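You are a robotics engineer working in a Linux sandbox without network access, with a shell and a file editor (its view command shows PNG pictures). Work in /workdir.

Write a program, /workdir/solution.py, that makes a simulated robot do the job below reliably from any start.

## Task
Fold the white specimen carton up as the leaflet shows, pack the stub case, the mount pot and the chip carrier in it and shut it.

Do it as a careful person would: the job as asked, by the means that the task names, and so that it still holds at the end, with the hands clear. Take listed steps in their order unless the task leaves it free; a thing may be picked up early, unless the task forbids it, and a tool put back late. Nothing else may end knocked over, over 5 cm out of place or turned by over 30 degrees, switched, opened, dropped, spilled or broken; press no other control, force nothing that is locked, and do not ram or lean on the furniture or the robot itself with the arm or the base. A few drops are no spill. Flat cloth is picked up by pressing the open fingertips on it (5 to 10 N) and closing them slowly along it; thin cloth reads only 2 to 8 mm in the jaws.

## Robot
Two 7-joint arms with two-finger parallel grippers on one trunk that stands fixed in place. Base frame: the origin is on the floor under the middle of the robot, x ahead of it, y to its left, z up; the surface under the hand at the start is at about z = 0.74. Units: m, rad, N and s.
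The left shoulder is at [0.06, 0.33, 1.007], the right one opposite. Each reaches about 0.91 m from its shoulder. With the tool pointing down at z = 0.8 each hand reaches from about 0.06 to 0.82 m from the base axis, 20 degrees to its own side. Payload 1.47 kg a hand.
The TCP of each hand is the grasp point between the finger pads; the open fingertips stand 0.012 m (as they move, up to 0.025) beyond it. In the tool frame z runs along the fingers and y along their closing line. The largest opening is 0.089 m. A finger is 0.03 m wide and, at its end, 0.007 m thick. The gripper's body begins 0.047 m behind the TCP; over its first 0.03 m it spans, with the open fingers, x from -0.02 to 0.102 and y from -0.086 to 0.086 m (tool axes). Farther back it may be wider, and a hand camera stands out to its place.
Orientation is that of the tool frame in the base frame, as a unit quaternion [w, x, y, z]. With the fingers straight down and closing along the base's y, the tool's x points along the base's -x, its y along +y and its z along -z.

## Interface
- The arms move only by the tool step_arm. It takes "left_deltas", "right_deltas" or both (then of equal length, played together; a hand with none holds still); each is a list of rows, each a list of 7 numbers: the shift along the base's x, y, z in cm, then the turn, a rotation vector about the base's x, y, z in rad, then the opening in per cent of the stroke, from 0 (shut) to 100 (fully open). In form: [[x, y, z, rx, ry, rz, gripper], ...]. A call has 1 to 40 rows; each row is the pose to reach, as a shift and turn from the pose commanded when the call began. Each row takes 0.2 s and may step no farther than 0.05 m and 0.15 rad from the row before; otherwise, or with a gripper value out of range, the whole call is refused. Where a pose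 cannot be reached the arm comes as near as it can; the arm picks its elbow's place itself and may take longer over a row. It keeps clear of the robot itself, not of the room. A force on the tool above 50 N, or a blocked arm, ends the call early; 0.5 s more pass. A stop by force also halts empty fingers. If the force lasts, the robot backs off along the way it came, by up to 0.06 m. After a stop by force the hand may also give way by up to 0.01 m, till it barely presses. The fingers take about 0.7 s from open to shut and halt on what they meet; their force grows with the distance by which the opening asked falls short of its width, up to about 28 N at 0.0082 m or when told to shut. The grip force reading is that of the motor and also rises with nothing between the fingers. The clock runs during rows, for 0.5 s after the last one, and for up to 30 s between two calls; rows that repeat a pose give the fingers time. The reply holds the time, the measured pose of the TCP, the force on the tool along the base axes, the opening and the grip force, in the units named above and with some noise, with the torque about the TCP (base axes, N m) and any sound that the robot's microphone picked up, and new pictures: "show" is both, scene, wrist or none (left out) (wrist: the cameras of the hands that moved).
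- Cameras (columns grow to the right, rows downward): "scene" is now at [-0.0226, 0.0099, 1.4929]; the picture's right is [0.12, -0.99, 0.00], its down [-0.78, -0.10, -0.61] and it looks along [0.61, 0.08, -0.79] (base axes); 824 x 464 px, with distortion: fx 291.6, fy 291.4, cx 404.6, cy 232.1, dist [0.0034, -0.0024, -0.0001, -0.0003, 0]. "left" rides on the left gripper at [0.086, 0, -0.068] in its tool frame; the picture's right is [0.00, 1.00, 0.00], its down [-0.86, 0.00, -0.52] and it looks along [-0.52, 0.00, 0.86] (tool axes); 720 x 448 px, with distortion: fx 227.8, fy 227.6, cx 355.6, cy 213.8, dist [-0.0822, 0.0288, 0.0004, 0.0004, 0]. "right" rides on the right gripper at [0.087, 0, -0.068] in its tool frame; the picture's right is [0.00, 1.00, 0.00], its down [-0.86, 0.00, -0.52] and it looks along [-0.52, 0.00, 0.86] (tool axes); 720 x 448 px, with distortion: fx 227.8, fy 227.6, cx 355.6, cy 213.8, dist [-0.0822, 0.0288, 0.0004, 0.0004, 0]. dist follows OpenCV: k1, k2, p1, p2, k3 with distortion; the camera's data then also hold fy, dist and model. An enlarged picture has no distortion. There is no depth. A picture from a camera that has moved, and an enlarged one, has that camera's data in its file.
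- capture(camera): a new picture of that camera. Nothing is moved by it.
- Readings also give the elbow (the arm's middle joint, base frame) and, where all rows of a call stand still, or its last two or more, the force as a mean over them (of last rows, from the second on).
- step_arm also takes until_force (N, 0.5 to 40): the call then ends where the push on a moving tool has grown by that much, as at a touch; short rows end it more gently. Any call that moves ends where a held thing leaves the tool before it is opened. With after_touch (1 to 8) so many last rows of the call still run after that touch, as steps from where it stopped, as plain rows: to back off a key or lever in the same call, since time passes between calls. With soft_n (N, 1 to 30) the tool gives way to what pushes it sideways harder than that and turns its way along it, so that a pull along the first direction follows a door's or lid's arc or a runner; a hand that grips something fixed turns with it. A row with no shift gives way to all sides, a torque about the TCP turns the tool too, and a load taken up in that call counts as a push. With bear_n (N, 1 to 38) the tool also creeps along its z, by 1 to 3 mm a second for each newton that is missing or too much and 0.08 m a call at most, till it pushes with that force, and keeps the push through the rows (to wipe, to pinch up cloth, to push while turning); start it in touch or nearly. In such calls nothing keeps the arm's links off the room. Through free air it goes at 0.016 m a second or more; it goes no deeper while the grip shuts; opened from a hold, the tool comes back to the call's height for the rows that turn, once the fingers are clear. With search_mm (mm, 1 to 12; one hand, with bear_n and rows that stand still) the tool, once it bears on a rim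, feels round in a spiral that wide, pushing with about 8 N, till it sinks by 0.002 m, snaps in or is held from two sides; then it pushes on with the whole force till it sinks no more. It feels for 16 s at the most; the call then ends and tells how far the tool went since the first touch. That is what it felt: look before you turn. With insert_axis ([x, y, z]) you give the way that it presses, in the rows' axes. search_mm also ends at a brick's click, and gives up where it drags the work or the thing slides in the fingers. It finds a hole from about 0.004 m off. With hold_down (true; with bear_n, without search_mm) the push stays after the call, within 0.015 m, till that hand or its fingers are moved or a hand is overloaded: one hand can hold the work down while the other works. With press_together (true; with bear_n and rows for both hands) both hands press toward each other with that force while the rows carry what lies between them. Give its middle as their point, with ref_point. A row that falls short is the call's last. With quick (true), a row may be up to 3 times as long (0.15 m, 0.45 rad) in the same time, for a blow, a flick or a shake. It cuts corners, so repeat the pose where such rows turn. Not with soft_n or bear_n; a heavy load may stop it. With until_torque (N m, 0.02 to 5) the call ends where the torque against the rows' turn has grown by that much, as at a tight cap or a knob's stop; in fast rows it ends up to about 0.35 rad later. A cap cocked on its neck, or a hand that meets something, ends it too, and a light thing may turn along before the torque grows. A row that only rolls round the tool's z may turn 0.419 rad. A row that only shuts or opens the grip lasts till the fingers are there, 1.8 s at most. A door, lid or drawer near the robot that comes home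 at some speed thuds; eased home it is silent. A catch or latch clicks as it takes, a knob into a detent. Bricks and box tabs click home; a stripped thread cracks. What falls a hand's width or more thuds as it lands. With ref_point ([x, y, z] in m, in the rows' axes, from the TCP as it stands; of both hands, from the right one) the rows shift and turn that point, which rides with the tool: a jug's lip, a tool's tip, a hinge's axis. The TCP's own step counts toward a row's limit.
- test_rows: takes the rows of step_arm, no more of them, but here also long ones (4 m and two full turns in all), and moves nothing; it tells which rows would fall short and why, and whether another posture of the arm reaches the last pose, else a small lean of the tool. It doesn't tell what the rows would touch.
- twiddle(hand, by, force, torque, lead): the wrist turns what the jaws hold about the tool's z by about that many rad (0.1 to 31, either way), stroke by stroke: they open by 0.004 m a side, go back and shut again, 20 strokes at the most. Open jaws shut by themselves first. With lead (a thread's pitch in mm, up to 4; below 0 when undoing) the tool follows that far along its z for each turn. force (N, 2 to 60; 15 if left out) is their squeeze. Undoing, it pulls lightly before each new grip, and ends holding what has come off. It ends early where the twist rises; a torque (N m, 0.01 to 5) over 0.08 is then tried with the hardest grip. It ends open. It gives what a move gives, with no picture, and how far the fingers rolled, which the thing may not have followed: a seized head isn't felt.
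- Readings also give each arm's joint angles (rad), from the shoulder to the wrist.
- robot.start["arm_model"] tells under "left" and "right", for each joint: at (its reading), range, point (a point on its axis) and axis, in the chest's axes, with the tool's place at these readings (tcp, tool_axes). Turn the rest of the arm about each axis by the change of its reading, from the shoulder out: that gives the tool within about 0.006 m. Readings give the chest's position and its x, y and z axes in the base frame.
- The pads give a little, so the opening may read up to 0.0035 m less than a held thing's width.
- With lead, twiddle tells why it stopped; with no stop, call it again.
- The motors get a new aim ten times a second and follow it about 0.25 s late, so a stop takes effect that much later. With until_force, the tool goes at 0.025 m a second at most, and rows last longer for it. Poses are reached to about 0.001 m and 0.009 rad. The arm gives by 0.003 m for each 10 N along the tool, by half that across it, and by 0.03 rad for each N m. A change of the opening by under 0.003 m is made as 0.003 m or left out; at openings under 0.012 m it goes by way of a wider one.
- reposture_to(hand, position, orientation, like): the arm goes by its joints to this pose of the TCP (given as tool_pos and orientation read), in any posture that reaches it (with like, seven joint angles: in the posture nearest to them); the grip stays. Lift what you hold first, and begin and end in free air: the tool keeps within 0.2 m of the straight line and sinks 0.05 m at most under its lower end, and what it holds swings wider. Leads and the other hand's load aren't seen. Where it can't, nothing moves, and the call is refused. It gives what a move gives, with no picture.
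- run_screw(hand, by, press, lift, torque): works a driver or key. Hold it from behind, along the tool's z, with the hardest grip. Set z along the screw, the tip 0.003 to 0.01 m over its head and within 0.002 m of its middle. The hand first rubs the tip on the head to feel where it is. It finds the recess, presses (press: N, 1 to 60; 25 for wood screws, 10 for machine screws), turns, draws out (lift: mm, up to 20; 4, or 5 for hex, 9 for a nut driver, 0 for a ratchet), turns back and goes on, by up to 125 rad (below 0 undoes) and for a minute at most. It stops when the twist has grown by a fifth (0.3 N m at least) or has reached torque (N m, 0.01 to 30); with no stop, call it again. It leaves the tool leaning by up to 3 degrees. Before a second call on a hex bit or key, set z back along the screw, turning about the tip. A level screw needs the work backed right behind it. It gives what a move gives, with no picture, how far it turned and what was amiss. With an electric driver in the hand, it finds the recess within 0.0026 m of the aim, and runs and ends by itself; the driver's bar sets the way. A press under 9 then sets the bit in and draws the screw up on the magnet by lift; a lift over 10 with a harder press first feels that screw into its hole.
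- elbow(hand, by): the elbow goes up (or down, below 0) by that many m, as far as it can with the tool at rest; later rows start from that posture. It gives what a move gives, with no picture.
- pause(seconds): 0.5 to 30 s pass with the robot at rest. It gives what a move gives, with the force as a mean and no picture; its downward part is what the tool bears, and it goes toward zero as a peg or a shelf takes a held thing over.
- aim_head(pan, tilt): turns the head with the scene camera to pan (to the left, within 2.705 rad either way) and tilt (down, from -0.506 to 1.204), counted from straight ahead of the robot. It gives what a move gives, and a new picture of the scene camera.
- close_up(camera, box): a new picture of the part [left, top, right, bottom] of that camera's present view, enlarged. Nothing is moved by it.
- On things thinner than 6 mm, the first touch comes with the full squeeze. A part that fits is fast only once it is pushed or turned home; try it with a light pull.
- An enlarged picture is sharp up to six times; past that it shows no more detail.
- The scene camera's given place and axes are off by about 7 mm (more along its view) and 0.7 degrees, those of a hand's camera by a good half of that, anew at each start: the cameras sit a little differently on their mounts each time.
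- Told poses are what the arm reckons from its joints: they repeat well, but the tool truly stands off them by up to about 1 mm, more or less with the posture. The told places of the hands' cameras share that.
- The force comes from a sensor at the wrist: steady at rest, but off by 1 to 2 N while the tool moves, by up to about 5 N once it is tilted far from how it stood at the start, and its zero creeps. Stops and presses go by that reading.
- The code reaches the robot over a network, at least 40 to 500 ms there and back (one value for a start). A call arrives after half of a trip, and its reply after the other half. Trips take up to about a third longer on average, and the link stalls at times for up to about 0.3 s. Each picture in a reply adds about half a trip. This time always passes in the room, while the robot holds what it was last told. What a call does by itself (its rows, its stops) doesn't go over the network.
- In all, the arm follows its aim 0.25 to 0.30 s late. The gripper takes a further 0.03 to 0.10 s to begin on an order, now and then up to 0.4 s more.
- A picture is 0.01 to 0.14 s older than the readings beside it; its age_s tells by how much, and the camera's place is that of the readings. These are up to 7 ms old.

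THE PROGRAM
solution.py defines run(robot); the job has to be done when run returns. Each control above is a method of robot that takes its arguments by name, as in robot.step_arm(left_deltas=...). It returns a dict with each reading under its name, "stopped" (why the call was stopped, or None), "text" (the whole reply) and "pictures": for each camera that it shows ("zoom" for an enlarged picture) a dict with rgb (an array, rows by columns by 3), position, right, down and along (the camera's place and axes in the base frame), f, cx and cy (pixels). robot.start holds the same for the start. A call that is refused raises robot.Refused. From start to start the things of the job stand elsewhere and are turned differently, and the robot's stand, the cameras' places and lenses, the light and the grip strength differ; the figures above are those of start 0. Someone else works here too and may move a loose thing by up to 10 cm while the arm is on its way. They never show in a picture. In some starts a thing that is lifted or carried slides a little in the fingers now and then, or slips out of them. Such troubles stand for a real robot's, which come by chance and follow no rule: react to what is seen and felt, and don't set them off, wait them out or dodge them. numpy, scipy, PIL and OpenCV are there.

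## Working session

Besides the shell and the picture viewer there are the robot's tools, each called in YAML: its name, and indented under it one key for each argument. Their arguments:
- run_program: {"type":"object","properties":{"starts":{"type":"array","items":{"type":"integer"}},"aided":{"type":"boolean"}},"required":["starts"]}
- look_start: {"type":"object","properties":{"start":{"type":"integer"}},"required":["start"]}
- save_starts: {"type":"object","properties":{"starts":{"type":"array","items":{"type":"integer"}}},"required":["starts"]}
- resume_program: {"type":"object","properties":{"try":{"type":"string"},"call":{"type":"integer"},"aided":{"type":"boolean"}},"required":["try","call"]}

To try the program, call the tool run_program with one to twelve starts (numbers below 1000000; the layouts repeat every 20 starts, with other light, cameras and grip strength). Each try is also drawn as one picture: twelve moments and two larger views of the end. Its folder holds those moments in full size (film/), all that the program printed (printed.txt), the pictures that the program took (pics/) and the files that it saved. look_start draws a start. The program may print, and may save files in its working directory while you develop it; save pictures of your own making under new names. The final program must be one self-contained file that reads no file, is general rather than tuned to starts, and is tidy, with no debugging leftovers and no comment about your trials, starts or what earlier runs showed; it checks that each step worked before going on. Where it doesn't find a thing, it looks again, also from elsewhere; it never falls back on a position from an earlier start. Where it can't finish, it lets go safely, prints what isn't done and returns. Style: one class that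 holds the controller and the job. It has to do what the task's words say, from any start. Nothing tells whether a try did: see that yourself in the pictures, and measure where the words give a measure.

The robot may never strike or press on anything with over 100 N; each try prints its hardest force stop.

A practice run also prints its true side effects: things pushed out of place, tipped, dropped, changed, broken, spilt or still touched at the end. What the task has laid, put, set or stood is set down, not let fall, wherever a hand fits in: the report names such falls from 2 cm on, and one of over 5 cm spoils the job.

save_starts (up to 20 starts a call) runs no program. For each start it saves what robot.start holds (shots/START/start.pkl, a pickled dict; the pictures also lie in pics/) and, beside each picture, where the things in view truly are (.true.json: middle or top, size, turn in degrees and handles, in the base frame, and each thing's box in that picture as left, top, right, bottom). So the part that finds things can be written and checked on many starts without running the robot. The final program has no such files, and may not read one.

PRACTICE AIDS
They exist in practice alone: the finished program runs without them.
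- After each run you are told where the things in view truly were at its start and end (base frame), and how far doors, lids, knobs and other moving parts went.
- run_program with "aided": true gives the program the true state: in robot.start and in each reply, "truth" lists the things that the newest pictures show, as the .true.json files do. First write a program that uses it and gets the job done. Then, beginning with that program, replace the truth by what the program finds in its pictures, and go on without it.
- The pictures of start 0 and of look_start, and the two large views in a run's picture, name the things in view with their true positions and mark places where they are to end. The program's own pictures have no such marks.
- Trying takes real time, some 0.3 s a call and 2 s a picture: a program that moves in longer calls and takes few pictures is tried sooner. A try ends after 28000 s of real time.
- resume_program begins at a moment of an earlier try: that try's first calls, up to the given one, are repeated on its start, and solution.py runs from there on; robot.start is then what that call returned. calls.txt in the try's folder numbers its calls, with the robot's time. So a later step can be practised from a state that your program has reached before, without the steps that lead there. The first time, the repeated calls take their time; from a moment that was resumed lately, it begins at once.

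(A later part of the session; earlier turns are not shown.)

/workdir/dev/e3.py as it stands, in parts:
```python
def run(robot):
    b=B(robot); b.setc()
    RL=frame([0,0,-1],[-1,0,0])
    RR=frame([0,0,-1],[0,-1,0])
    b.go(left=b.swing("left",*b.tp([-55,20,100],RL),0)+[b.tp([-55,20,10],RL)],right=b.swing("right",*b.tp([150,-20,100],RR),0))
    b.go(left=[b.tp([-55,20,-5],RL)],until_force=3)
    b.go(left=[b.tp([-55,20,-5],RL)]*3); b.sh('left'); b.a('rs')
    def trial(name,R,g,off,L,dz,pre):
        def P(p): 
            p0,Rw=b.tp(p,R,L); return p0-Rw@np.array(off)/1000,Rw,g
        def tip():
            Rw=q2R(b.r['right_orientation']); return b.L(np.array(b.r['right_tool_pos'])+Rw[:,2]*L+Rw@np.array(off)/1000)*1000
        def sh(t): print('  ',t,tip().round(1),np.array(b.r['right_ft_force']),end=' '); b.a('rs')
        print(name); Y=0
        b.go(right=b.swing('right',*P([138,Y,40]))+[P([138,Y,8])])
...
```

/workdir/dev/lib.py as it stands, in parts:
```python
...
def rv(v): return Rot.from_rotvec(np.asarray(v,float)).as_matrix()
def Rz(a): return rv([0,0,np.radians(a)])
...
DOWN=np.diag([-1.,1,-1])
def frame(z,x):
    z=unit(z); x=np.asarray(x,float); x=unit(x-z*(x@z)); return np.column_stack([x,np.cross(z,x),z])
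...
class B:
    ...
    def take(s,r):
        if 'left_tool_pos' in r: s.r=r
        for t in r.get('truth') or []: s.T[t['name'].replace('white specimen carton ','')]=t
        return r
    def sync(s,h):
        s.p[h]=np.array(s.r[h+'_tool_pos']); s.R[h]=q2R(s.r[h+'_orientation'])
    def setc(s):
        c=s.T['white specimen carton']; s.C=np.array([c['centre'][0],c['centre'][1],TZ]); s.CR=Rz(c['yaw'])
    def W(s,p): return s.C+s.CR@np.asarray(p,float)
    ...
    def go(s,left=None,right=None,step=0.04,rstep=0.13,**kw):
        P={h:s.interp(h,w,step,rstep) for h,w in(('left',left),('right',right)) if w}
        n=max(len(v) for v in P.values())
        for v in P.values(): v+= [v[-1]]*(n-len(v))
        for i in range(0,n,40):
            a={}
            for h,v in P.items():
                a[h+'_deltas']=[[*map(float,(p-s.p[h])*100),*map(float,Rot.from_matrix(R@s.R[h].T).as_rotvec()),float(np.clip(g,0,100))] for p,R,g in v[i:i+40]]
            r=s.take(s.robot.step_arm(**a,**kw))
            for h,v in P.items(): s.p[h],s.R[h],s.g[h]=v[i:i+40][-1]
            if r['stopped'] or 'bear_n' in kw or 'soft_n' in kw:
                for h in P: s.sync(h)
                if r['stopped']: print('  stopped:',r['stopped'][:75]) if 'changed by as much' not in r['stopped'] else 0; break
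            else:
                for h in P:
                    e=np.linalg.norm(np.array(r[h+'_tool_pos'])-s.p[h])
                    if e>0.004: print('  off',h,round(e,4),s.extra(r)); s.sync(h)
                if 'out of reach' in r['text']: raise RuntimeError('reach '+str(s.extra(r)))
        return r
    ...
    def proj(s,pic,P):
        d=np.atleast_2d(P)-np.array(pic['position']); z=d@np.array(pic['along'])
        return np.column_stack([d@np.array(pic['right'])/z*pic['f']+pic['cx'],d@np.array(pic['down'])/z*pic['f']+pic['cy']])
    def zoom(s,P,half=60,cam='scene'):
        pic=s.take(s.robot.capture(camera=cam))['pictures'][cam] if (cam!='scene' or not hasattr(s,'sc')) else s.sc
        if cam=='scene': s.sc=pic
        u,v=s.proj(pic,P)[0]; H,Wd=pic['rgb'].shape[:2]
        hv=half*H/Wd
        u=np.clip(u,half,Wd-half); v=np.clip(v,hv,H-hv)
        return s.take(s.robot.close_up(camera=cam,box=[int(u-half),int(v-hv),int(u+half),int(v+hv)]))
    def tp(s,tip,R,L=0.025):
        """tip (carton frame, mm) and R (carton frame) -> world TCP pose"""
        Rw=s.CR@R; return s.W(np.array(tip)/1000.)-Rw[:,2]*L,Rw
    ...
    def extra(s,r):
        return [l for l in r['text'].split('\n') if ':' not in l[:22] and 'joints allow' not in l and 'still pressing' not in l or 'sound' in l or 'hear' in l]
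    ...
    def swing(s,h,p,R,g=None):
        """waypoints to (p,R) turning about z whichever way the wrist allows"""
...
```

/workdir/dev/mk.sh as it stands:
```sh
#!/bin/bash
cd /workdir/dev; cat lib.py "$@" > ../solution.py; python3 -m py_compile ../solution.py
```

run_program:
  starts: [0]
  aided: true

```text
start 0: the program ran to its end; ended at 57 s after 35 calls; force stops 0; side effects: none; picture: runs/008_start0/film.png
truly, at the start (base frame, m): white specimen carton middle [0.503, -0.01, 0.741], turned 0.0 degrees; stub case middle [0.767, 0.145, 0.75], turned -102.0 degrees; white specimen carton inside top [0.503, -0.008, 0.743], turned 0.0 degrees; mount pot middle [0.737, -0.027, 0.75], turned -111.0 degrees; chip carrier middle [0.727, -0.148, 0.749], turned 54.0 degrees; white specimen carton inner wall middle [0.503, -0.17, 0.741], turned to 0.0 degrees (shut 90.0, open 0.0); white specimen carton wall top middle [0.503, -0.143, 0.741], turned to 0.0 degrees (shut 90.0, open 0.0); white specimen carton front wall middle [0.503, -0.116, 0.741], turned to -0.0 degrees (shut 90.0, open 0.0); white specimen carton left front ear middle [0.398, -0.117, 0.741], turned to -0.0 degrees (shut 90.0, open 0.0); white specimen carton right front ear middle [0.609, -0.117, 0.741], turned to -0.0 degrees (shut 90.0, open 0.0); white specimen carton left side middle [0.397, -0.01, 0.741], turned to -0.0 degrees (shut 90.0, open 0.0); white specimen carton right side middle [0.609, -0.01, 0.741], turned to -0.0 degrees (shut 90.0, open 0.0); white specimen carton left lid wing middle [0.407, 0.199, 0.741], turned to 0.0 degrees (shut 90.0, open 0.0); white specimen carton lid middle [0.503, 0.196, 0.741], turned to 0.0 degrees (shut 90.0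, open 0.0); white specimen carton left back ear middle [0.398, 0.095, 0.741], turned to 0.0 degrees (shut 90.0, open 0.0); white specimen carton lid flap middle [0.503, 0.292, 0.741], turned to -0.0 degrees (shut 90.0, open 0.0)
truly, at the end (base frame, m): white specimen carton middle [0.491, -0.01, 0.742], turned -1.0 degrees; stub case middle [0.767, 0.145, 0.75], turned -102.0 degrees; white specimen carton inside top [0.491, -0.008, 0.743], turned -1.0 degrees; mount pot middle [0.737, -0.027, 0.75], turned -111.0 degrees; chip carrier middle [0.727, -0.148, 0.749], turned 54.0 degrees; white specimen carton right side middle [0.597, -0.012, 0.742], turned to 0.0 degrees (shut 90.0, open 0.0); white specimen carton left side middle [0.385, -0.008, 0.742], turned to 0.0 degrees (shut 90.0, open 0.0); white specimen carton back wall middle [0.493, 0.096, 0.741], turned to -0.0 degrees (shut 90.0, open 0.0); white specimen carton right back ear middle [0.598, 0.093, 0.742], turned to 0.0 degrees (shut 90.0, open 0.0); white specimen carton left back ear middle [0.388, 0.097, 0.742], turned to 0.0 degrees (shut 90.0, open 0.0); white specimen carton right front ear middle [0.594, -0.12, 0.742], turned to 0.0 degrees (shut 90.0, open 0.0); white specimen carton front wall middle [0.489, -0.116, 0.742], turned to 0.0 degrees (shut 90.0, open 0.0); white specimen carton left front ear middle [0.383, -0.115, 0.742], turned to 0.0 degrees (shut 90.0, open 0.0); white specimen carton wall top middle [0.488, -0.143, 0.742], turned to 0.0 degrees (shut 90.0, open 0.0); white specimen carton inner wall middle [0.488, -0.17, 0.742], turned to -0.0 degrees (shut 90.0, open 0.0); white specimen carton lid middle [0.495, 0.196, 0.741], turned to 0.0 degrees (shut 90.0, open 0.0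)
truly, parts that move: white specimen carton inner wall turns from 90 (shut) to 0 (open) degrees: 0 at the start, 0 to 0 on the way, -0 at the end; white specimen carton wall top turns from 90 (shut) to 0 (open) degrees: 0 at the start, 0 to 0 on the way, 0 at the end; white specimen carton front wall turns from 90 (shut) to 0 (open) degrees: -0 at the start, -0 to -0 on the way, 0 at the end; white specimen carton left front ear turns from 90 (shut) to 0 (open) degrees: -0 at the start, -0 to -0 on the way, 0 at the end; white specimen carton right front ear turns from 90 (shut) to 0 (open) degrees: -0 at the start, -0 to -0 on the way, 0 at the end; white specimen carton left side turns from 90 (shut) to 0 (open) degrees: -0 at the start, -0 to -0 on the way, 0 at the end; white specimen carton right side turns from 90 (shut) to 0 (open) degrees: -0 at the start, -0 to -0 on the way, 0 at the end; white specimen carton left lid wing turns from 90 (shut) to 0 (open) degrees: 0 at the start, 0 to 0 on the way, 0 at the end
  off left 0.007 []
 l t11.7 tip [-54.1  19.2   1.9] F [-3.4  1.9 12.5] w 0.0 | [ 2. -1.  1.] 0.0 0 rs=0
closed flat
   table [137.9   0.3   0.3] [ 0.1 -0.2  0.2] | [ 2. -1.  1.] 0.0 0 rs=0
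   edge [126.3  -1.4   0.4] [-0.1 -0.3  0.2] | [-8.  0.  2.] -1.0 0 rs=0
   pre [125.    1.    0.3] [-0.2 -0.1  0.1] | [-8.  0.  2.] -1.0 0 rs=0
   2 [125.1   1.1   2.2] [-0.1 -0.2  0. ] | [-8.  0.  2.] -1.0 0 rs=0
   5 [125.2   0.9   5.1] [ 0.  -0.2 -0.1] | [-8.  0.  2.] -1.0 0 rs=0
   10 [124.2   1.    9.5] [-0.2 -0.2 -0.1] | [-8.  0.  2.] -1.0 0 rs=0
   15 [122.8   1.   14.8] [-0.2 -0.2 -0.1] | [-8.  0.  2.] -1.0 0 rs=0
   free [139.7   1.5  14.7] [-0.7  0.  -0.4] | [-8.  0.  2.] -1.0 0 rs=0
open pad lean5
   table [138.8   1.    0.7] [-0.6 -0.6  1. ] | [-8.  0.  2.] -1.0 0 rs=0
   edge [119.8  -0.4   0.7] [ 0.1 -0.1 -0.1] | [-10.   0.   2.] -1.0 0 rs=-0
   pre [119.   -0.3   0.8] [ 0.3 -0.1  0. ] | [-11.   0.   2.] -1.0 0 rs=-0
   2 [117.6  -0.3   2.5] [ 0.1 -0.1 -0.4] | [-12.   0.   2.] -1.0 0 rs=0
   5 [117.9  -0.4   5.5] [-0.2 -0.2 -0.1] | [-12.   0.   2.] -1.0 0 rs=0
   10 [116.5  -0.   11.1] [-0.2 -0.3 -0.1] | [-12.   0.   2.] -1.0 0 rs=0
   15 [115.6  -0.4  14.4] [ 1.5  0.  -2.3] | [-12.   0.   2.] -1.0 0 rs=0
   free [139.3   0.3  15.3] [-0.3 -0.2  0.1] | [-12.   0.   1.] -1.0 0 rs=0
narrow
   table [137.7  -0.    0.4] [ 0.  -0.3  0.4] | [-12.   0.   2.] -1.0 0 rs=0
   edge [119.8  -0.2   0.2] [-0.1 -0.2 -0.1] | [-12.   0.   2.] -1.0 0 rs=0
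   pre [119.2   0.    0.3] [-0.2 -0.3 -0.2] | [-12.   0.   2.] -1.0 0 rs=0
   2 [118.9  -0.    2.5] [ 0.2 -0.3 -0.2] | [-12.   0.   2.] -1.0 0 rs=0
   5 [118.7  -0.3   5.5] [ 0.3 -0.2 -0.2] | [-12.   0.   2.] -1.0 0 rs=0
   10 [117.3  -0.3  10.5] [-0.1 -0.1 -0.1] | [-12.   0.   2.] -1.0 0 rs=0
   15 [115.7   0.3  15.7] [-0.1 -0.2  0. ] | [-12.   0.   2.] -1.0 0 rs=0
   free [139.6   0.6  14.8] [-0.1 -0.2  0. ] | [-12.   0.   2.] -1.0 0 rs=0
```

```bash
cd /workdir/dev; 
python3 - <<'EOF'
s=open('e3.py').read()
s=s.replace("b.go(left=[b.tp([-55,20,-5],RL)]*3); b.sh('left')","b.go(left=[(None,None)]*3,bear_n=20,hold_down=True); b.sh('left')")
s=s.replace("np.array(b.r['right_ft_force']),end","np.array(b.r['right_ft_force']),np.array(b.r['left_ft_force']),end")
s=s.replace("138,","142,")
open('e3.py','w').write(s)
EOF
./mk.sh e3.py
```

```text
(no output)
```

run_program:
  starts: [0]
  aided: true

```text
start 0: the program ran to its end; ended at 57 s after 35 calls; force stops 0; side effects: none; picture: runs/009_start0/film.png
truly, at the start (base frame, m): white specimen carton middle [0.503, -0.01, 0.741], turned 0.0 degrees; stub case middle [0.767, 0.145, 0.75], turned -102.0 degrees; white specimen carton inside top [0.503, -0.008, 0.743], turned 0.0 degrees; mount pot middle [0.737, -0.027, 0.75], turned -111.0 degrees; chip carrier middle [0.727, -0.148, 0.749], turned 54.0 degrees; white specimen carton inner wall middle [0.503, -0.17, 0.741], turned to 0.0 degrees (shut 90.0, open 0.0); white specimen carton wall top middle [0.503, -0.143, 0.741], turned to 0.0 degrees (shut 90.0, open 0.0); white specimen carton front wall middle [0.503, -0.116, 0.741], turned to -0.0 degrees (shut 90.0, open 0.0); white specimen carton left front ear middle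 [0.398, -0.117, 0.741], turned to -0.0 degrees (shut 90.0, open 0.0); white specimen carton right front ear middle [0.609, -0.117, 0.741], turned to -0.0 degrees (shut 90.0, open 0.0); white specimen carton left side middle [0.397, -0.01, 0.741], turned to -0.0 degrees (shut 90.0, open 0.0); white specimen carton right side middle [0.609, -0.01, 0.741], turned to -0.0 degrees (shut 90.0, open 0.0); white specimen carton left lid wing middle [0.407, 0.199, 0.741], turned to 0.0 degrees (shut 90.0, open 0.0); white specimen carton lid middle [0.503, 0.196, 0.741], turned to 0.0 degrees (shut 90.0, open 0.0); white specimen carton left back ear middle [0.398, 0.095, 0.741], turned to 0.0 degrees (shut 90.0, open 0.0); white specimen carton lid flap middle [0.503, 0.292, 0.741], turned to -0.0 degrees (shut 90.0, open 0.0)
truly, at the end (base frame, m): white specimen carton middle [0.505, -0.013, 0.742], turned -1.0 degrees; stub case middle [0.767, 0.145, 0.75], turned -102.0 degrees; white specimen carton inside top [0.505, -0.011, 0.743], turned -1.0 degrees; mount pot middle [0.737, -0.027, 0.75], turned -111.0 degrees; chip carrier middle [0.727, -0.148, 0.749], turned 54.0 degrees; white specimen carton right side middle [0.61, -0.014, 0.742], turned to 0.1 degrees (shut 90.0, open 0.0); white specimen carton left side middle [0.399, -0.012, 0.742], turned to 0.0 degrees (shut 90.0, open 0.0); white specimen carton left back ear middle [0.4, 0.094, 0.742], turned to 0.0 degrees (shut 90.0, open 0.0); white specimen carton right back ear middle [0.611, 0.091, 0.742], turned to 0.0 degrees (shut 90.0, open 0.0); white specimen carton back wall middle [0.506, 0.093, 0.742], turned to 0.0 degrees (shut 90.0, open 0.0); white specimen carton right front ear middle [0.609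, -0.122, 0.742], turned to -0.0 degrees (shut 90.0, open 0.0); white specimen carton left front ear middle [0.398, -0.119, 0.742], turned to 0.0 degrees (shut 90.0, open 0.0); white specimen carton front wall middle [0.503, -0.119, 0.742], turned to 0.0 degrees (shut 90.0, open 0.0); white specimen carton wall top middle [0.503, -0.146, 0.742], turned to -0.0 degrees (shut 90.0, open 0.0); white specimen carton left lid wing middle [0.412, 0.198, 0.742], turned to 0.0 degrees (shut 90.0, open 0.0); white specimen carton lid middle [0.507, 0.193, 0.742], turned to -0.0 degrees (shut 90.0, open 0.0)
truly, parts that move: white specimen carton inner wall turns from 90 (shut) to 0 (open) degrees: 0 at the start, 0 to 0 on the way, -0 at the end; white specimen carton wall top turns from 90 (shut) to 0 (open) degrees: 0 at the start, 0 to 0 on the way, -0 at the end; white specimen carton front wall turns from 90 (shut) to 0 (open) degrees: -0 at the start, -0 to -0 on the way, 0 at the end; white specimen carton left front ear turns from 90 (shut) to 0 (open) degrees: -0 at the start, -0 to -0 on the way, 0 at the end; white specimen carton right front ear turns from 90 (shut) to 0 (open) degrees: -0 at the start, -0 to -0 on the way, -0 at the end; white specimen carton left side turns from 90 (shut) to 0 (open) degrees: -0 at the start, -0 to -0 on the way, 0 at the end; white specimen carton right side turns from 90 (shut) to 0 (open) degrees: -0 at the start, -0 to 9.9 on the way, 0.1 at the end; white specimen carton left lid wing turns from 90 (shut) to 0 (open) degrees: 0 at the start, 0 to 0 on the way, 0 at the end
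 l t11.7 tip [-54.2  19.2   1.8] F [-7.8  5.1 21.7] w 0.0 | [ 2. -1.  1.] 0.0 0 rs=0
closed flat
   table [141.7   0.6   0.3] [-0.2  0.  -0.1] [-5.3  4.4 19.1] | [ 2. -1.  1.] 0.0 0 rs=0
   edge [131.9  -0.9   0.2] [-0.6 -0.6  0.8] [-4.9  3.8 18.4] | [ 1. -2.  1.] 0.0 0 rs=1.2
   pre [131.5  -0.1   0.4] [ 1.9  0.2 -0.4] [-5.3  3.9 18.9] | [ 2. -2.  1.] 0.0 0 rs=1.3
   2 [131.4  -0.2   1.1] [ 3.  -0.5 -1.1] [-5.3  3.9 18.9] | [ 2. -2.  1.] 0.0 0 rs=2.3
   5 [131.2  -0.2   4.5] [ 3.4 -0.5 -1.6] [-5.2  3.9 18.8] | [ 2. -2.  1.] 0.0 0 rs=5.9
   10 [129.1   0.9  10. ] [-0.3 -0.3  0.1] [-6.1  4.  21. ] | [ 2. -2.  1.] 0.0 0 rs=0.3
   15 [127.8   0.5  15.3] [-0.1  0.   0. ] [-5.5  3.8 20.1] | [ 2. -2.  1.] 0.0 0 rs=0.3
   free [139.8   0.8  14.8] [-0.3 -0.2  0. ] [-5.4  3.5 20.3] | [ 2. -2.  1.] 0.0 0 rs=0.3
open pad lean5
   table [141.3   0.1   0.6] [-0.1 -0.1 -0.1] [-5.   3.5 20.1] | [ 2. -2.  1.] 0.0 0 rs=0.3
   edge [131.5  -1.1   0.8] [ 1.4 -0.6 -0.2] [-4.9  3.3 19.9] | [ 2. -2.  1.] 0.0 0 rs=0.6
   pre [131.4  -0.2   0.5] [ 3.  -1.1 -0.8] [-4.9  3.4 20. ] | [ 2. -2.  1.] 0.0 0 rs=0.5
   2 [131.5   0.1   2.2] [ 3.2 -1.1 -1.1] [-4.9  3.2 19.9] | [ 2. -2.  1.] 0.0 0 rs=2.4
   5 [131.1   0.1   4.3] [ 3.5 -0.9 -1.8] [-5.   3.2 20.1] | [ 2. -2.  1.] 0.0 0 rs=5.1
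   10 [130.6   0.1   9. ] [ 4.6 -0.2 -2.5] [-4.9  3.2 20.1] | [ 2. -2.  2.] 0.0 0 rs=9.9
   15 [127.2   1.   15.1] [ 0.  -0.1 -0.2] [-4.7  2.9 19.9] | [ 2. -2.  1.] 0.0 0 rs=-0
   free [139.3   0.5  15.5] [-0.2 -0.1  0.2] [-4.4  2.8 19.6] | [ 2. -3.  1.] 0.0 0 rs=-0
narrow
   table [141.8   0.6   0.3] [ 0.  -0.3  0. ] [-4.   2.6 19.4] | [ 2. -3.  1.] 0.0 0 rs=-0
   edge [131.7   0.6   0.2] [ 0.3  0.1 -0.1] [-4.3  2.6 19.3] | [ 2. -3.  1.] -1.0 0 rs=1
   pre [131.5  -0.8   0.4] [ 0.4 -0.5  0.6] [-4.1  2.4 19.2] | [ 2. -3.  1.] -1.0 0 rs=0.7
   2 [131.5  -0.8   1.6] [ 3.4 -0.2 -0.2] [-4.3  2.5 19.4] | [ 2. -3.  1.] -1.0 0 rs=2.2
   5 [131.4  -0.8   4.5] [ 3.5  0.  -2.1] [-4.2  2.4 19.5] | [ 2. -3.  1.] -1.0 0 rs=5.5
   10 [128.2  -0.1  10.2] [ 0.1 -0.4  0. ] [-4.1  2.3 19.4] | [ 2. -3.  1.] -1.0 0 rs=0.1
   15 [128.3  -0.9  15.5] [-0.1 -0.1 -0.1] [-3.9  2.2 19.3] | [ 2. -3.  1.] -1.0 0 rs=0.1
   free [140.   -0.1  15.1] [ 0.  -0.3  0. ] [-3.9  2.1 19.1] | [ 2. -3.  1.] -1.0 0 rs=0.1
  off left 0.0105 []
```

```bash
cd /workdir/dev
cat > e4.py <<'EOF'
def run(robot):
    b=B(robot); b.setc()
    RL=frame([0,0,-1],[-1,0,0])
    R=frame([0,0,-1],[0,-1,0])
    b.go(left=b.swing("left",*b.tp([-55,20,100],RL),0)+[b.tp([-55,20,10],RL)],right=b.swing("right",*b.tp([150,-20,100],R),0))
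    b.go(left=[b.tp([-55,20,-5],RL)],until_force=3)
    b.go(left=[(None,None)]*3,bear_n=22,hold_down=True); b.sh('left'); b.a('rs')
    P=lambda p:b.tp([p[0]+6,p[1],p[2]],R)
    def sh(t): print('  ',t,(b.tip('right')-[6,0,0]).round(1),np.array(b.r['right_ft_force']),end=' '); b.a('rs')
    Y=0
    b.go(right=[P([140,Y,8])])
    b.go(right=[P([140,Y,-5])],until_force=2); sh('table'); z0=b.tip('right')[2]
    b.go(right=[P([140,Y,z0]),P([120,Y,z0])],until_force=3); sh('edge'); x0=b.tip('right')[0]-6
    b.go(right=[P([x0-2.5,Y,z0])]*2); sh('pre')
    for th in (3,6,10,15,20,25,30,40,50):
        a=np.radians(th)
        b.go(right=[P([x0-2.5-49*(1-np.cos(a)),Y,z0+46*np.sin(a)])],step=0.002); sh(th)
    b.zoom(b.W([0.1,0,0.02]),40)
    for x in (105,95,85,78,70,62,54):
        b.go(right=[P([x,Y,30])],step=0.005); sh('push')
        b.go(right=[P([125,Y,30])],step=0.01); sh('     free')
    b.take(robot.pause(seconds=20)); b.a('rs')
    b.zoom(b.W([0.1,0,0.02]),40)
    b.go(left=[b.tp([-55,20,80],RL)]); b.a()
EOF
./mk.sh e4.py
```

```text
(no output)
```

run_program:
  starts: [0]
  aided: true

```text
start 0: the program ran to its end; ended at 89 s after 35 calls; force stops 0; side effects: none; picture: runs/010_start0/film.png
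truly, at the start (base frame, m): white specimen carton middle [0.503, -0.01, 0.741], turned 0.0 degrees; stub case middle [0.767, 0.145, 0.75], turned -102.0 degrees; white specimen carton inside top [0.503, -0.008, 0.743], turned 0.0 degrees; mount pot middle [0.737, -0.027, 0.75], turned -111.0 degrees; chip carrier middle [0.727, -0.148, 0.749], turned 54.0 degrees; white specimen carton inner wall middle [0.503, -0.17, 0.741], turned to 0.0 degrees (shut 90.0, open 0.0); white specimen carton wall top middle [0.503, -0.143, 0.741], turned to 0.0 degrees (shut 90.0, open 0.0); white specimen carton front wall middle [0.503, -0.116, 0.741], turned to -0.0 degrees (shut 90.0, open 0.0); white specimen carton left front ear middle [0.398, -0.117, 0.741], turned to -0.0 degrees (shut 90.0, open 0.0); white specimen carton right front ear middle [0.609, -0.117, 0.741], turned to -0.0 degrees (shut 90.0, open 0.0); white specimen carton left side middle [0.397, -0.01, 0.741], turned to -0.0 degrees (shut 90.0, open 0.0); white specimen carton right side middle [0.609, -0.01, 0.741], turned to -0.0 degrees (shut 90.0, open 0.0); white specimen carton left lid wing middle [0.407, 0.199, 0.741], turned to 0.0 degrees (shut 90.0, open 0.0); white specimen carton lid middle [0.503, 0.196, 0.741], turned to 0.0 degrees (shut 90.0, open 0.0); white specimen carton left back ear middle [0.398, 0.095, 0.741], turned to 0.0 degrees (shut 90.0, open 0.0); white specimen carton lid flap middle [0.503, 0.292, 0.741], turned to -0.0 degrees (shut 90.0, open 0.0)
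truly, at the end (base frame, m): white specimen carton middle [0.506, -0.013, 0.742], turned 0.0 degrees; stub case middle [0.767, 0.145, 0.75], turned -102.0 degrees; white specimen carton inside top [0.506, -0.011, 0.743], turned 0.0 degrees; mount pot middle [0.737, -0.027, 0.75], turned -111.0 degrees; chip carrier middle [0.727, -0.148, 0.749], turned 54.0 degrees; white specimen carton right side middle [0.611, -0.014, 0.742], turned to 0.0 degrees (shut 90.0, open 0.0); white specimen carton left side middle [0.4, -0.012, 0.742], turned to 0.0 degrees (shut 90.0, open 0.0); white specimen carton right back ear middle [0.612, 0.092, 0.742], turned to 0.0 degrees (shut 90.0, open 0.0); white specimen carton right front ear middle [0.61, -0.121, 0.742], turned to 0.0 degrees (shut 90.0, open 0.0); white specimen carton left back ear middle [0.401, 0.093, 0.742], turned to 0.0 degrees (shut 90.0, open 0.0); white specimen carton back wall middle [0.507, 0.093, 0.742], turned to -0.0 degrees (shut 90.0, open 0.0); white specimen carton left front ear middle [0.399, -0.119, 0.742], turned to 0.0 degrees (shut 90.0, open 0.0); white specimen carton front wall middle [0.505, -0.119, 0.742], turned to 0.0 degrees (shut 90.0, open 0.0); white specimen carton wall top middle [0.505, -0.146, 0.742], turned to -0.0 degrees (shut 90.0, open 0.0); white specimen carton left lid wing middle [0.412, 0.197, 0.742], turned to 0.0 degrees (shut 90.0, open 0.0); white specimen carton lid middle [0.507, 0.193, 0.742], turned to -0.0 degrees (shut 90.0, open 0.0)
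truly, parts that move: white specimen carton inner wall turns from 90 (shut) to 0 (open) degrees: 0 at the start, 0 to 0 on the way, -0 at the end; white specimen carton wall top turns from 90 (shut) to 0 (open) degrees: 0 at the start, 0 to 0 on the way, -0 at the end; white specimen carton front wall turns from 90 (shut) to 0 (open) degrees: -0 at the start, -0 to -0 on the way, 0 at the end; white specimen carton left front ear turns from 90 (shut) to 0 (open) degrees: -0 at the start, -0 to -0 on the way, 0 at the end; white specimen carton right front ear turns from 90 (shut) to 0 (open) degrees: -0 at the start, -0 to -0 on the way, 0 at the end; white specimen carton left side turns from 90 (shut) to 0 (open) degrees: -0 at the start, -0 to -0 on the way, 0 at the end; white specimen carton right side turns from 90 (shut) to 0 (open) degrees: -0 at the start, -0 to 8 on the way, 0 at the end; white specimen carton left lid wing turns from 90 (shut) to 0 (open) degrees: 0 at the start, 0 to 0 on the way, 0 at the end
 l t11.7 tip [-54.1  19.2   1.8] F [-7.4  5.8 23.5] w 0.0 | [ 1. -1.  1.] 0.0 0 rs=0
   table [139.9   0.1   0.4] [ 0.1 -0.2  0. ] | [ 1. -1.  1.] 0.0 0 rs=0
   edge [131.5  -0.8   0.1] [-0.8 -0.4  1.4] | [ 1. -2.  1.] 0.0 0 rs=0.6
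   pre [131.1  -1.    0.6] [ 3.6  0.6 -0.5] | [ 1. -2.  1.] 0.0 0 rs=1
   3 [131.   -0.9   2.9] [ 3.7 -0.1 -1. ] | [ 1. -2.  1.] 0.0 0 rs=3.6
   6 [130.5  -1.1   4.4] [ 4.2 -0.2 -1.7] | [ 1. -2.  1.] 0.0 0 rs=5.5
   10 [130.4  -1.1   7.3] [ 4.  -0.6 -1.7] | [ 1. -2.  1.] 0.0 0 rs=8
   15 [128.1  -0.   12.6] [ 0.4 -0.2 -0.1] | [ 1. -2.  1.] 0.0 0 rs=-0
   20 [126.4   0.2  16.3] [-0.2  0.   0. ] | [ 2. -2.  1.] 0.0 0 rs=-0
   25 [124.4   0.6  20.3] [-0.2 -0.2 -0.1] | [ 2. -2.  1.] 0.0 0 rs=-0
   30 [122.4   0.5  23.3] [ 0.1 -0.3 -0.1] | [ 2. -2.  1.] 0.0 0 rs=-0
   40 [118.1  -0.2  29.7] [-0.3 -0.3  0. ] | [ 2. -2.  1.] 0.0 0 rs=-0
   50 [111.6   0.3  35.9] [ 0.2 -0.1  0. ] | [ 2. -2.  1.] 0.0 0 rs=-0
   push [105.3   0.7  30. ] [ 0.1 -0.3 -0.2] | [ 2. -2.  1.] 0.0 0 rs=-0
        free [124.3   0.9  30.3] [-0.1 -0.2  0. ] | [ 2. -2.  1.] 0.0 0 rs=-0
   push [95.1  0.2 30.3] [-0.3 -0.4  0. ] | [ 2. -2.  1.] 0.0 0 rs=-0
        free [125.    0.3  29.8] [-0.2 -0.2  0. ] | [ 2. -2.  1.] 0.0 0 rs=-0
   push [85.   0.7 29.8] [ 0.1 -0.4 -0.1] | [ 2. -3.  1.] 0.0 0 rs=0
        free [124.6   0.9  29.6] [ 0.  -0.3 -0.2] | [ 2. -3.  1.] 0.0 0 rs=0
   push [78.7  0.4 30.3] [ 0.2 -0.1 -0.2] | [ 2. -3.  1.] 0.0 0 rs=0
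        free [124.9   0.8  29.2] [-0.5 -0.3  0. ] | [ 2. -3.  1.] 0.0 0 rs=0
   push [70.4  0.6 29.8] [ 0.2 -0.3  0.1] | [ 2. -3.  1.] 0.0 0 rs=0
        free [124.6   0.5  29.7] [-0.4  0.  -0.1] | [ 2. -3.  1.] 0.0 0 rs=0
   push [62.6  0.1 30.6] [ 0.1 -0.1 -0.1] | [ 3. -3.  1.] 0.0 0 rs=0
        free [124.6   0.4  29.8] [ 0.  -0.1 -0.1] | [ 3. -3.  1.] 0.0 0 rs=0
   push [53.7  0.5 30.2] [ 0.  -0.2 -0.2] | [ 3. -3.  1.] 0.0 0 rs=0
        free [124.7   0.1  29.9] [-0.4 -0.2  0.2] | [ 3. -3.  1.] 0.0 0 rs=0
| [ 3. -3.  1.] 0.0 0 rs=0
  off left 0.0121 []
| [ 3. -3.  2.] 0.0 0 iw=-0 wt=-0 fw=0 lfe=0 rfe=0 ls=0 rs=0 llw=0 lid=-0 lbe=0 lf=-0 bw=-0 rbe=0
```

```bash
cd /workdir/dev; python3 - <<'EOF'
s=open('lib.py').read()
s=s.replace("if e>0.004: print('  off',h,round(e,4),s.extra(r)); s.sync(h)","if e>0.009: print('  off',h,round(e,4),s.extra(r))")
open('lib.py','w').write(s)
s=open('e4.py').read()
s=s.replace("x0-2.5","x0-6.5")
open('e4.py','w').write(s)
EOF
./mk.sh e4.py
```

```text
(no output)
```

run_program:
  starts: [0]
  aided: true

```text
start 0: the program ran to its end; ended at 89 s after 35 calls; force stops 0; side effects: none; picture: runs/011_start0/film.png
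truly, at the start (base frame, m): white specimen carton middle [0.503, -0.01, 0.741], turned 0.0 degrees; stub case middle [0.767, 0.145, 0.75], turned -102.0 degrees; white specimen carton inside top [0.503, -0.008, 0.743], turned 0.0 degrees; mount pot middle [0.737, -0.027, 0.75], turned -111.0 degrees; chip carrier middle [0.727, -0.148, 0.749], turned 54.0 degrees; white specimen carton inner wall middle [0.503, -0.17, 0.741], turned to 0.0 degrees (shut 90.0, open 0.0); white specimen carton wall top middle [0.503, -0.143, 0.741], turned to 0.0 degrees (shut 90.0, open 0.0); white specimen carton front wall middle [0.503, -0.116, 0.741], turned to -0.0 degrees (shut 90.0, open 0.0); white specimen carton left front ear middle [0.398, -0.117, 0.741], turned to -0.0 degrees (shut 90.0, open 0.0); white specimen carton right front ear middle [0.609, -0.117, 0.741], turned to -0.0 degrees (shut 90.0, open 0.0); white specimen carton left side middle [0.397, -0.01, 0.741], turned to -0.0 degrees (shut 90.0, open 0.0); white specimen carton right side middle [0.609, -0.01, 0.741], turned to -0.0 degrees (shut 90.0, open 0.0); white specimen carton left lid wing middle [0.407, 0.199, 0.741], turned to 0.0 degrees (shut 90.0, open 0.0); white specimen carton lid middle [0.503, 0.196, 0.741], turned to 0.0 degrees (shut 90.0, open 0.0); white specimen carton left back ear middle [0.398, 0.095, 0.741], turned to 0.0 degrees (shut 90.0, open 0.0); white specimen carton lid flap middle [0.503, 0.292, 0.741], turned to -0.0 degrees (shut 90.0, open 0.0)
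truly, at the end (base frame, m): white specimen carton middle [0.505, -0.013, 0.742], turned 0.0 degrees; stub case middle [0.767, 0.145, 0.75], turned -102.0 degrees; white specimen carton inside top [0.505, -0.011, 0.743], turned 0.0 degrees; mount pot middle [0.737, -0.027, 0.75], turned -111.0 degrees; chip carrier middle [0.727, -0.148, 0.749], turned 54.0 degrees; white specimen carton right side middle [0.611, -0.014, 0.744], turned to 5.1 degrees (shut 90.0, open 0.0); white specimen carton left side middle [0.4, -0.012, 0.742], turned to 0.0 degrees (shut 90.0, open 0.0); white specimen carton right back ear middle [0.612, 0.092, 0.744], turned to 0.0 degrees (shut 90.0, open 0.0); white specimen carton right front ear middle [0.61, -0.121, 0.744], turned to -0.0 degrees (shut 90.0, open 0.0); white specimen carton left back ear middle [0.401, 0.093, 0.742], turned to 0.0 degrees (shut 90.0, open 0.0); white specimen carton back wall middle [0.506, 0.093, 0.742], turned to -0.0 degrees (shut 90.0, open 0.0); white specimen carton left front ear middle [0.399, -0.119, 0.742], turned to 0.0 degrees (shut 90.0, open 0.0); white specimen carton front wall middle [0.504, -0.119, 0.742], turned to 0.0 degrees (shut 90.0, open 0.0); white specimen carton wall top middle [0.504, -0.146, 0.742], turned to -0.0 degrees (shut 90.0, open 0.0); white specimen carton left lid wing middle [0.412, 0.197, 0.742], turned to 0.0 degrees (shut 90.0, open 0.0); white specimen carton lid middle [0.507, 0.194, 0.742], turned to 0.0 degrees (shut 90.0, open 0.0)
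truly, parts that move: white specimen carton inner wall turns from 90 (shut) to 0 (open) degrees: 0 at the start, 0 to 0 on the way, -0 at the end; white specimen carton wall top turns from 90 (shut) to 0 (open) degrees: 0 at the start, 0 to 0 on the way, -0 at the end; white specimen carton front wall turns from 90 (shut) to 0 (open) degrees: -0 at the start, -0 to -0 on the way, 0 at the end; white specimen carton left front ear turns from 90 (shut) to 0 (open) degrees: -0 at the start, -0 to -0 on the way, 0 at the end; white specimen carton right front ear turns from 90 (shut) to 0 (open) degrees: -0 at the start, -0 to -0 on the way, -0 at the end; white specimen carton left side turns from 90 (shut) to 0 (open) degrees: -0 at the start, -0 to -0 on the way, 0 at the end; white specimen carton right side turns from 90 (shut) to 0 (open) degrees: -0 at the start, -0 to 23.7 on the way, 5.1 at the end; white specimen carton left lid wing turns from 90 (shut) to 0 (open) degrees: 0 at the start, 0 to 0 on the way, 0 at the end
 l t11.7 tip [-54.1  19.2   1.8] F [-7.4  5.8 23.5] w 0.0 | [ 1. -1.  1.] 0.0 0 rs=0
   table [140.2   0.2   0.4] [0.1 0.  0.2] | [ 1. -1.  1.] 0.0 0 rs=0
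   edge [131.4  -1.1   0.2] [ 0.3 -0.6  0.5] | [ 1. -2.  1.] 0.0 0 rs=0.4
   pre [130.5  -1.3   2.3] [9.1 0.6 0.1] | [ 1. -2.  1.] 0.0 0 rs=2.8
   3 [130.2  -1.3   4.1] [ 9.6  0.8 -0.8] | [ 1. -2.  1.] 0.0 0 rs=4.8
   6 [129.6  -1.6   6.4] [ 9.2 -0.4 -1.1] | [ 1. -2.  1.] 0.0 0 rs=7.7
   10 [129.3  -1.5   8.8] [ 9.3 -0.1 -1.6] | [ 1. -2.  1.] 0.0 0 rs=10.7
   15 [128.7  -1.5  11.6] [ 9.6 -0.1 -2. ] | [ 1. -2.  1.] 0.0 0 rs=14.1
   20 [127.4  -1.7  16.3] [ 8.9 -0.5 -1.7] | [ 1. -2.  1.] 0.0 0 rs=19.7
   25 [126.   -1.4  20.5] [ 8.7 -0.7 -0.9] | [ 1. -2.  1.] 0.0 0 rs=23.7
   30 [118.6   0.1  23.4] [-0.3 -0.2 -0.2] | [ 1. -2.  1.] 0.0 0 rs=5
   40 [113.6   1.   30.3] [-0.1 -0.2  0. ] | [ 1. -2.  1.] 0.0 0 rs=5.1
   50 [107.6   0.3  35.9] [ 0.  -0.1  0.1] | [ 1. -3.  1.] 0.0 0 rs=5.1
   push [105.6   0.7  29.8] [-0.1 -0.1  0. ] | [ 1. -3.  1.] 0.0 0 rs=5.1
        free [124.6   0.3  29.3] [-0.2  0.  -0.1] | [ 2. -3.  1.] 0.0 0 rs=5.1
   push [95.4  0.1 30. ] [ 0.  -0.3 -0.2] | [ 2. -3.  1.] 0.0 0 rs=5.1
        free [123.9   0.6  29.2] [-0.2 -0.1 -0.1] | [ 2. -3.  1.] 0.0 0 rs=5.1
   push [84.9  0.5 30.2] [ 0.1 -0.4 -0.1] | [ 2. -3.  1.] 0.0 0 rs=5.1
        free [124.9   0.5  29.6] [-0.1 -0.4 -0.2] | [ 2. -3.  1.] 0.0 0 rs=5.1
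   push [78.3  0.3 29.8] [ 0.2 -0.2 -0.2] | [ 2. -3.  1.] 0.0 0 rs=5.1
        free [125.4   0.5  30.6] [ 0.  -0.3  0. ] | [ 2. -3.  1.] 0.0 0 rs=5.1
   push [70.7  0.5 30.4] [ 0.  -0.1  0. ] | [ 2. -3.  1.] 0.0 0 rs=5.1
        free [124.4   0.8  29.7] [-0.1 -0.2 -0.1] | [ 2. -3.  1.] 0.0 0 rs=5.1
   push [62.   0.3 29.8] [ 0.3 -0.3 -0.4] | [ 2. -3.  1.] 0.0 0 rs=5.1
        free [125.2   0.1  29.5] [-0.2 -0.2 -0.1] | [ 2. -3.  1.] 0.0 0 rs=5.1
   push [54.3  0.6 30. ] [ 0.1 -0.3 -0.3] | [ 2. -3.  1.] 0.0 0 rs=5.1
        free [124.7  -0.   29.5] [-0.3 -0.2 -0.1] | [ 3. -3.  1.] 0.0 0 rs=5.1
| [ 3. -3.  1.] 0.0 0 rs=5.1
  off left 0.0127 []
| [ 2. -3.  2.] 0.0 0 iw=-0 wt=-0 fw=0 lfe=0 rfe=-0 ls=0 rs=5.1 llw=0 lid=0 lbe=0 lf=-0 bw=-0 rbe=0
```

```bash
cd /workdir/dev
python3 - <<'EOF'
s=open('e4.py').read()
s=s.replace("x0-6.5","x0-9.5").replace("bear_n=22","bear_n=25")
s=s.replace("""    for th in (3,6,10,15,20,25,30,40,50):
        a=np.radians(th)
        b.go(right=[P([x0-9.5-49*(1-np.cos(a)),Y,z0+46*np.sin(a)])],step=0.002); sh(th)""","""    for th in (10,20,30,40,50,60):
        a=np.radians(th)
        b.go(right=[P([x0-9.5+max(0,th-30)*0.1-49*(1-np.cos(a)),Y,z0+46*np.sin(a)])],step=0.003); sh(th)""")
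s=s.replace("(105,95,85,78,70,62,54)","(92,82,74,66,58,50)").replace("P([x,Y,30])],step=0.005","P([x,Y,38])],step=0.01").replace("P([125,Y,30])],step=0.01","P([122,Y,38])],step=0.02")
open('e4.py','w').write(s)
EOF
./mk.sh e4.py
```

```text
(no output)
```

run_program:
  starts: [0]
  aided: true

```text
start 0: the program ran to its end; ended at 72 s after 30 calls; force stops 0; side effects: none; picture: runs/012_start0/film.png
truly, at the start (base frame, m): white specimen carton middle [0.503, -0.01, 0.741], turned 0.0 degrees; stub case middle [0.767, 0.145, 0.75], turned -102.0 degrees; white specimen carton inside top [0.503, -0.008, 0.743], turned 0.0 degrees; mount pot middle [0.737, -0.027, 0.75], turned -111.0 degrees; chip carrier middle [0.727, -0.148, 0.749], turned 54.0 degrees; white specimen carton inner wall middle [0.503, -0.17, 0.741], turned to 0.0 degrees (shut 90.0, open 0.0); white specimen carton wall top middle [0.503, -0.143, 0.741], turned to 0.0 degrees (shut 90.0, open 0.0); white specimen carton front wall middle [0.503, -0.116, 0.741], turned to -0.0 degrees (shut 90.0, open 0.0); white specimen carton left front ear middle [0.398, -0.117, 0.741], turned to -0.0 degrees (shut 90.0, open 0.0); white specimen carton right front ear middle [0.609, -0.117, 0.741], turned to -0.0 degrees (shut 90.0, open 0.0); white specimen carton left side middle [0.397, -0.01, 0.741], turned to -0.0 degrees (shut 90.0, open 0.0); white specimen carton right side middle [0.609, -0.01, 0.741], turned to -0.0 degrees (shut 90.0, open 0.0); white specimen carton left lid wing middle [0.407, 0.199, 0.741], turned to 0.0 degrees (shut 90.0, open 0.0); white specimen carton lid middle [0.503, 0.196, 0.741], turned to 0.0 degrees (shut 90.0, open 0.0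); white specimen carton left back ear middle [0.398, 0.095, 0.741], turned to 0.0 degrees (shut 90.0, open 0.0); white specimen carton lid flap middle [0.503, 0.292, 0.741], turned to -0.0 degrees (shut 90.0, open 0.0)
truly, at the end (base frame, m): white specimen carton middle [0.506, -0.013, 0.742], turned 0.0 degrees; stub case middle [0.767, 0.145, 0.75], turned -102.0 degrees; white specimen carton inside top [0.506, -0.011, 0.743], turned 0.0 degrees; mount pot middle [0.737, -0.027, 0.75], turned -111.0 degrees; chip carrier middle [0.727, -0.148, 0.749], turned 54.0 degrees; white specimen carton right side middle [0.611, -0.013, 0.742], turned to 0.0 degrees (shut 90.0, open 0.0); white specimen carton left side middle [0.4, -0.012, 0.742], turned to 0.0 degrees (shut 90.0, open 0.0); white specimen carton right back ear middle [0.612, 0.092, 0.742], turned to 0.0 degrees (shut 90.0, open 0.0); white specimen carton right front ear middle [0.611, -0.12, 0.742], turned to 0.0 degrees (shut 90.0, open 0.0); white specimen carton left back ear middle [0.401, 0.093, 0.742], turned to 0.0 degrees (shut 90.0, open 0.0); white specimen carton back wall middle [0.506, 0.093, 0.742], turned to 0.0 degrees (shut 90.0, open 0.0); white specimen carton left front ear middle [0.4, -0.12, 0.742], turned to -0.0 degrees (shut 90.0, open 0.0); white specimen carton front wall middle [0.505, -0.119, 0.742], turned to 0.0 degrees (shut 90.0, open 0.0); white specimen carton wall top middle [0.505, -0.146, 0.742], turned to -0.0 degrees (shut 90.0, open 0.0); white specimen carton left lid wing middle [0.411, 0.197, 0.742], turned to 0.0 degrees (shut 90.0, open 0.0); white specimen carton lid middle [0.506, 0.194, 0.742], turned to -0.0 degrees (shut 90.0, open 0.0)
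truly, parts that move: white specimen carton inner wall turns from 90 (shut) to 0 (open) degrees: 0 at the start, 0 to 0 on the way, -0 at the end; white specimen carton wall top turns from 90 (shut) to 0 (open) degrees: 0 at the start, 0 to 0 on the way, -0 at the end; white specimen carton front wall turns from 90 (shut) to 0 (open) degrees: -0 at the start, -0 to -0 on the way, 0 at the end; white specimen carton left front ear turns from 90 (shut) to 0 (open) degrees: -0 at the start, -0 to -0 on the way, -0 at the end; white specimen carton right front ear turns from 90 (shut) to 0 (open) degrees: -0 at the start, -0 to -0 on the way, 0 at the end; white specimen carton left side turns from 90 (shut) to 0 (open) degrees: -0 at the start, -0 to -0 on the way, 0 at the end; white specimen carton right side turns from 90 (shut) to 0 (open) degrees: -0 at the start, -0 to -0 on the way, 0 at the end; white specimen carton left lid wing turns from 90 (shut) to 0 (open) degrees: 0 at the start, 0 to 0 on the way, 0 at the end
 l t11.6 tip [-53.9  19.6   1.8] F [-7.6  6.3 25.2] w 0.0 | [ 1. -1.  1.] 0.0 0 rs=0
   table [139.8   0.2   0.4] [ 0.  -0.2  0.1] | [ 2. -1.  1.] 0.0 0 rs=0
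   edge [131.6   0.3   1.9] [-1.4 -0.4  2.1] | [ 2. -1.  1.] 0.0 0 rs=-0
   pre [125.3  -1.    3. ] [3.7 0.4 6. ] | [ 2. -2.  1.] 0.0 0 rs=-0
   10 [121.6   0.    6.5] [-0.2  0.1  0. ] | [ 2. -2.  1.] 0.0 0 rs=-0
   20 [120.1  -0.6  14.3] [-0.2 -0.1  0. ] | [ 2. -2.  1.] 0.0 0 rs=-0
   30 [115.6  -0.6  22.1] [-0.2 -0.4 -0.1] | [ 2. -2.  1.] 0.0 0 rs=-0
   40 [111.9   0.2  28.3] [ 0.   0.  -0.2] | [ 2. -2.  1.] 0.0 0 rs=-0
   50 [107.   -0.4  33.9] [-0.2 -0.2  0. ] | [ 3. -2.  1.] 0.0 0 rs=-0
   60 [100.9  -0.7  38.3] [ 0.3 -0.3 -0.1] | [ 3. -2.  1.] 0.0 0 rs=-0
   push [92.8 -0.3 36.3] [-0.1 -0.2 -0.1] | [ 3. -2.  1.] 0.0 0 rs=-0
        free [122.3  -0.5  36.2] [ 0.  -0.4 -0.2] | [ 3. -2.  1.] 0.0 0 rs=-0
   push [82.7 -0.2 36.6] [ 0.  -0.4 -0.3] | [ 3. -2.  1.] 0.0 0 rs=-0
        free [122.8  -0.8  35.8] [ 0.  -0.2 -0.3] | [ 3. -2.  1.] 0.0 0 rs=-0
   push [75.  -0.  36.3] [ 0.  -0.2  0. ] | [ 3. -3.  1.] 0.0 0 rs=-0
        free [122.8   0.   36.1] [-0.1 -0.4  0. ] | [ 3. -3.  1.] 0.0 0 rs=-0
   push [67.4 -0.8 36. ] [-0.4 -0.4  0.1] | [ 3. -3.  1.] 0.0 0 rs=-0
        free [123.   -0.5  35.9] [ 0.1  0.1 -0.2] | [ 3. -3.  1.] 0.0 0 rs=-0
   push [58.7 -0.7 36.2] [ 0.  -0.4  0. ] | [ 3. -3.  1.] 0.0 0 rs=-0
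        free [123.3  -0.9  35.8] [-0.1 -0.1 -0.3] | [ 3. -3.  1.] 0.0 0 rs=-0
   push [51.  -0.6 36. ] [-0.1 -0.4 -0.2] | [ 3. -3.  1.] 0.0 0 rs=-0
        free [122.8  -0.2  35.5] [-0.1 -0.3 -0.1] | [ 3. -3.  1.] 0.0 0 rs=-0
| [ 4. -3.  1.] 0.0 0 rs=-0
  off left 0.0137 []
| [ 3. -3.  2.] 0.0 0 iw=-0 wt=-0 fw=0 lfe=-0 rfe=0 ls=0 rs=0 llw=0 lid=-0 lbe=0 lf=-0 bw=0 rbe=0
```

```bash
cd /workdir/dev; cat > e5.py <<'EOF'
def run(robot):
    b=B(robot); b.setc()
    Rl=frame([0,-0.86,-0.52],[0,0,1]); Rl=rv([np.radians(-31),0,0])@Rl
    Rl=frame([0,-1,0],[0,0,1])
    # camera of left at z=0.95+0.086 ; put right tip at the camera's height
    b.go(left=[(np.array([0.45,0.05,0.90]),Rl,100)],right=[(np.array([0.45,-0.06,1.005]),DOWN,0)])
    for R,g,dx in((DOWN,0,0),(Rz(-90)@DOWN,0,0),(Rz(-90)@DOWN,12,0)):
        b.go(right=[(None,R,g)]+[(None,R,g)]*4)
        z=b.zoom(b.p['right']+[0,0,-0.005],60,'left')['pictures']['zoom']
        print(b.proj(z,[b.p['right'],b.p['right']+[0,0,-0.025],b.p['right']+[0.01,0,-0.025]]),b.r['right_grip_width'])
EOF
./mk.sh e5.py
```

```text
(no output)
```

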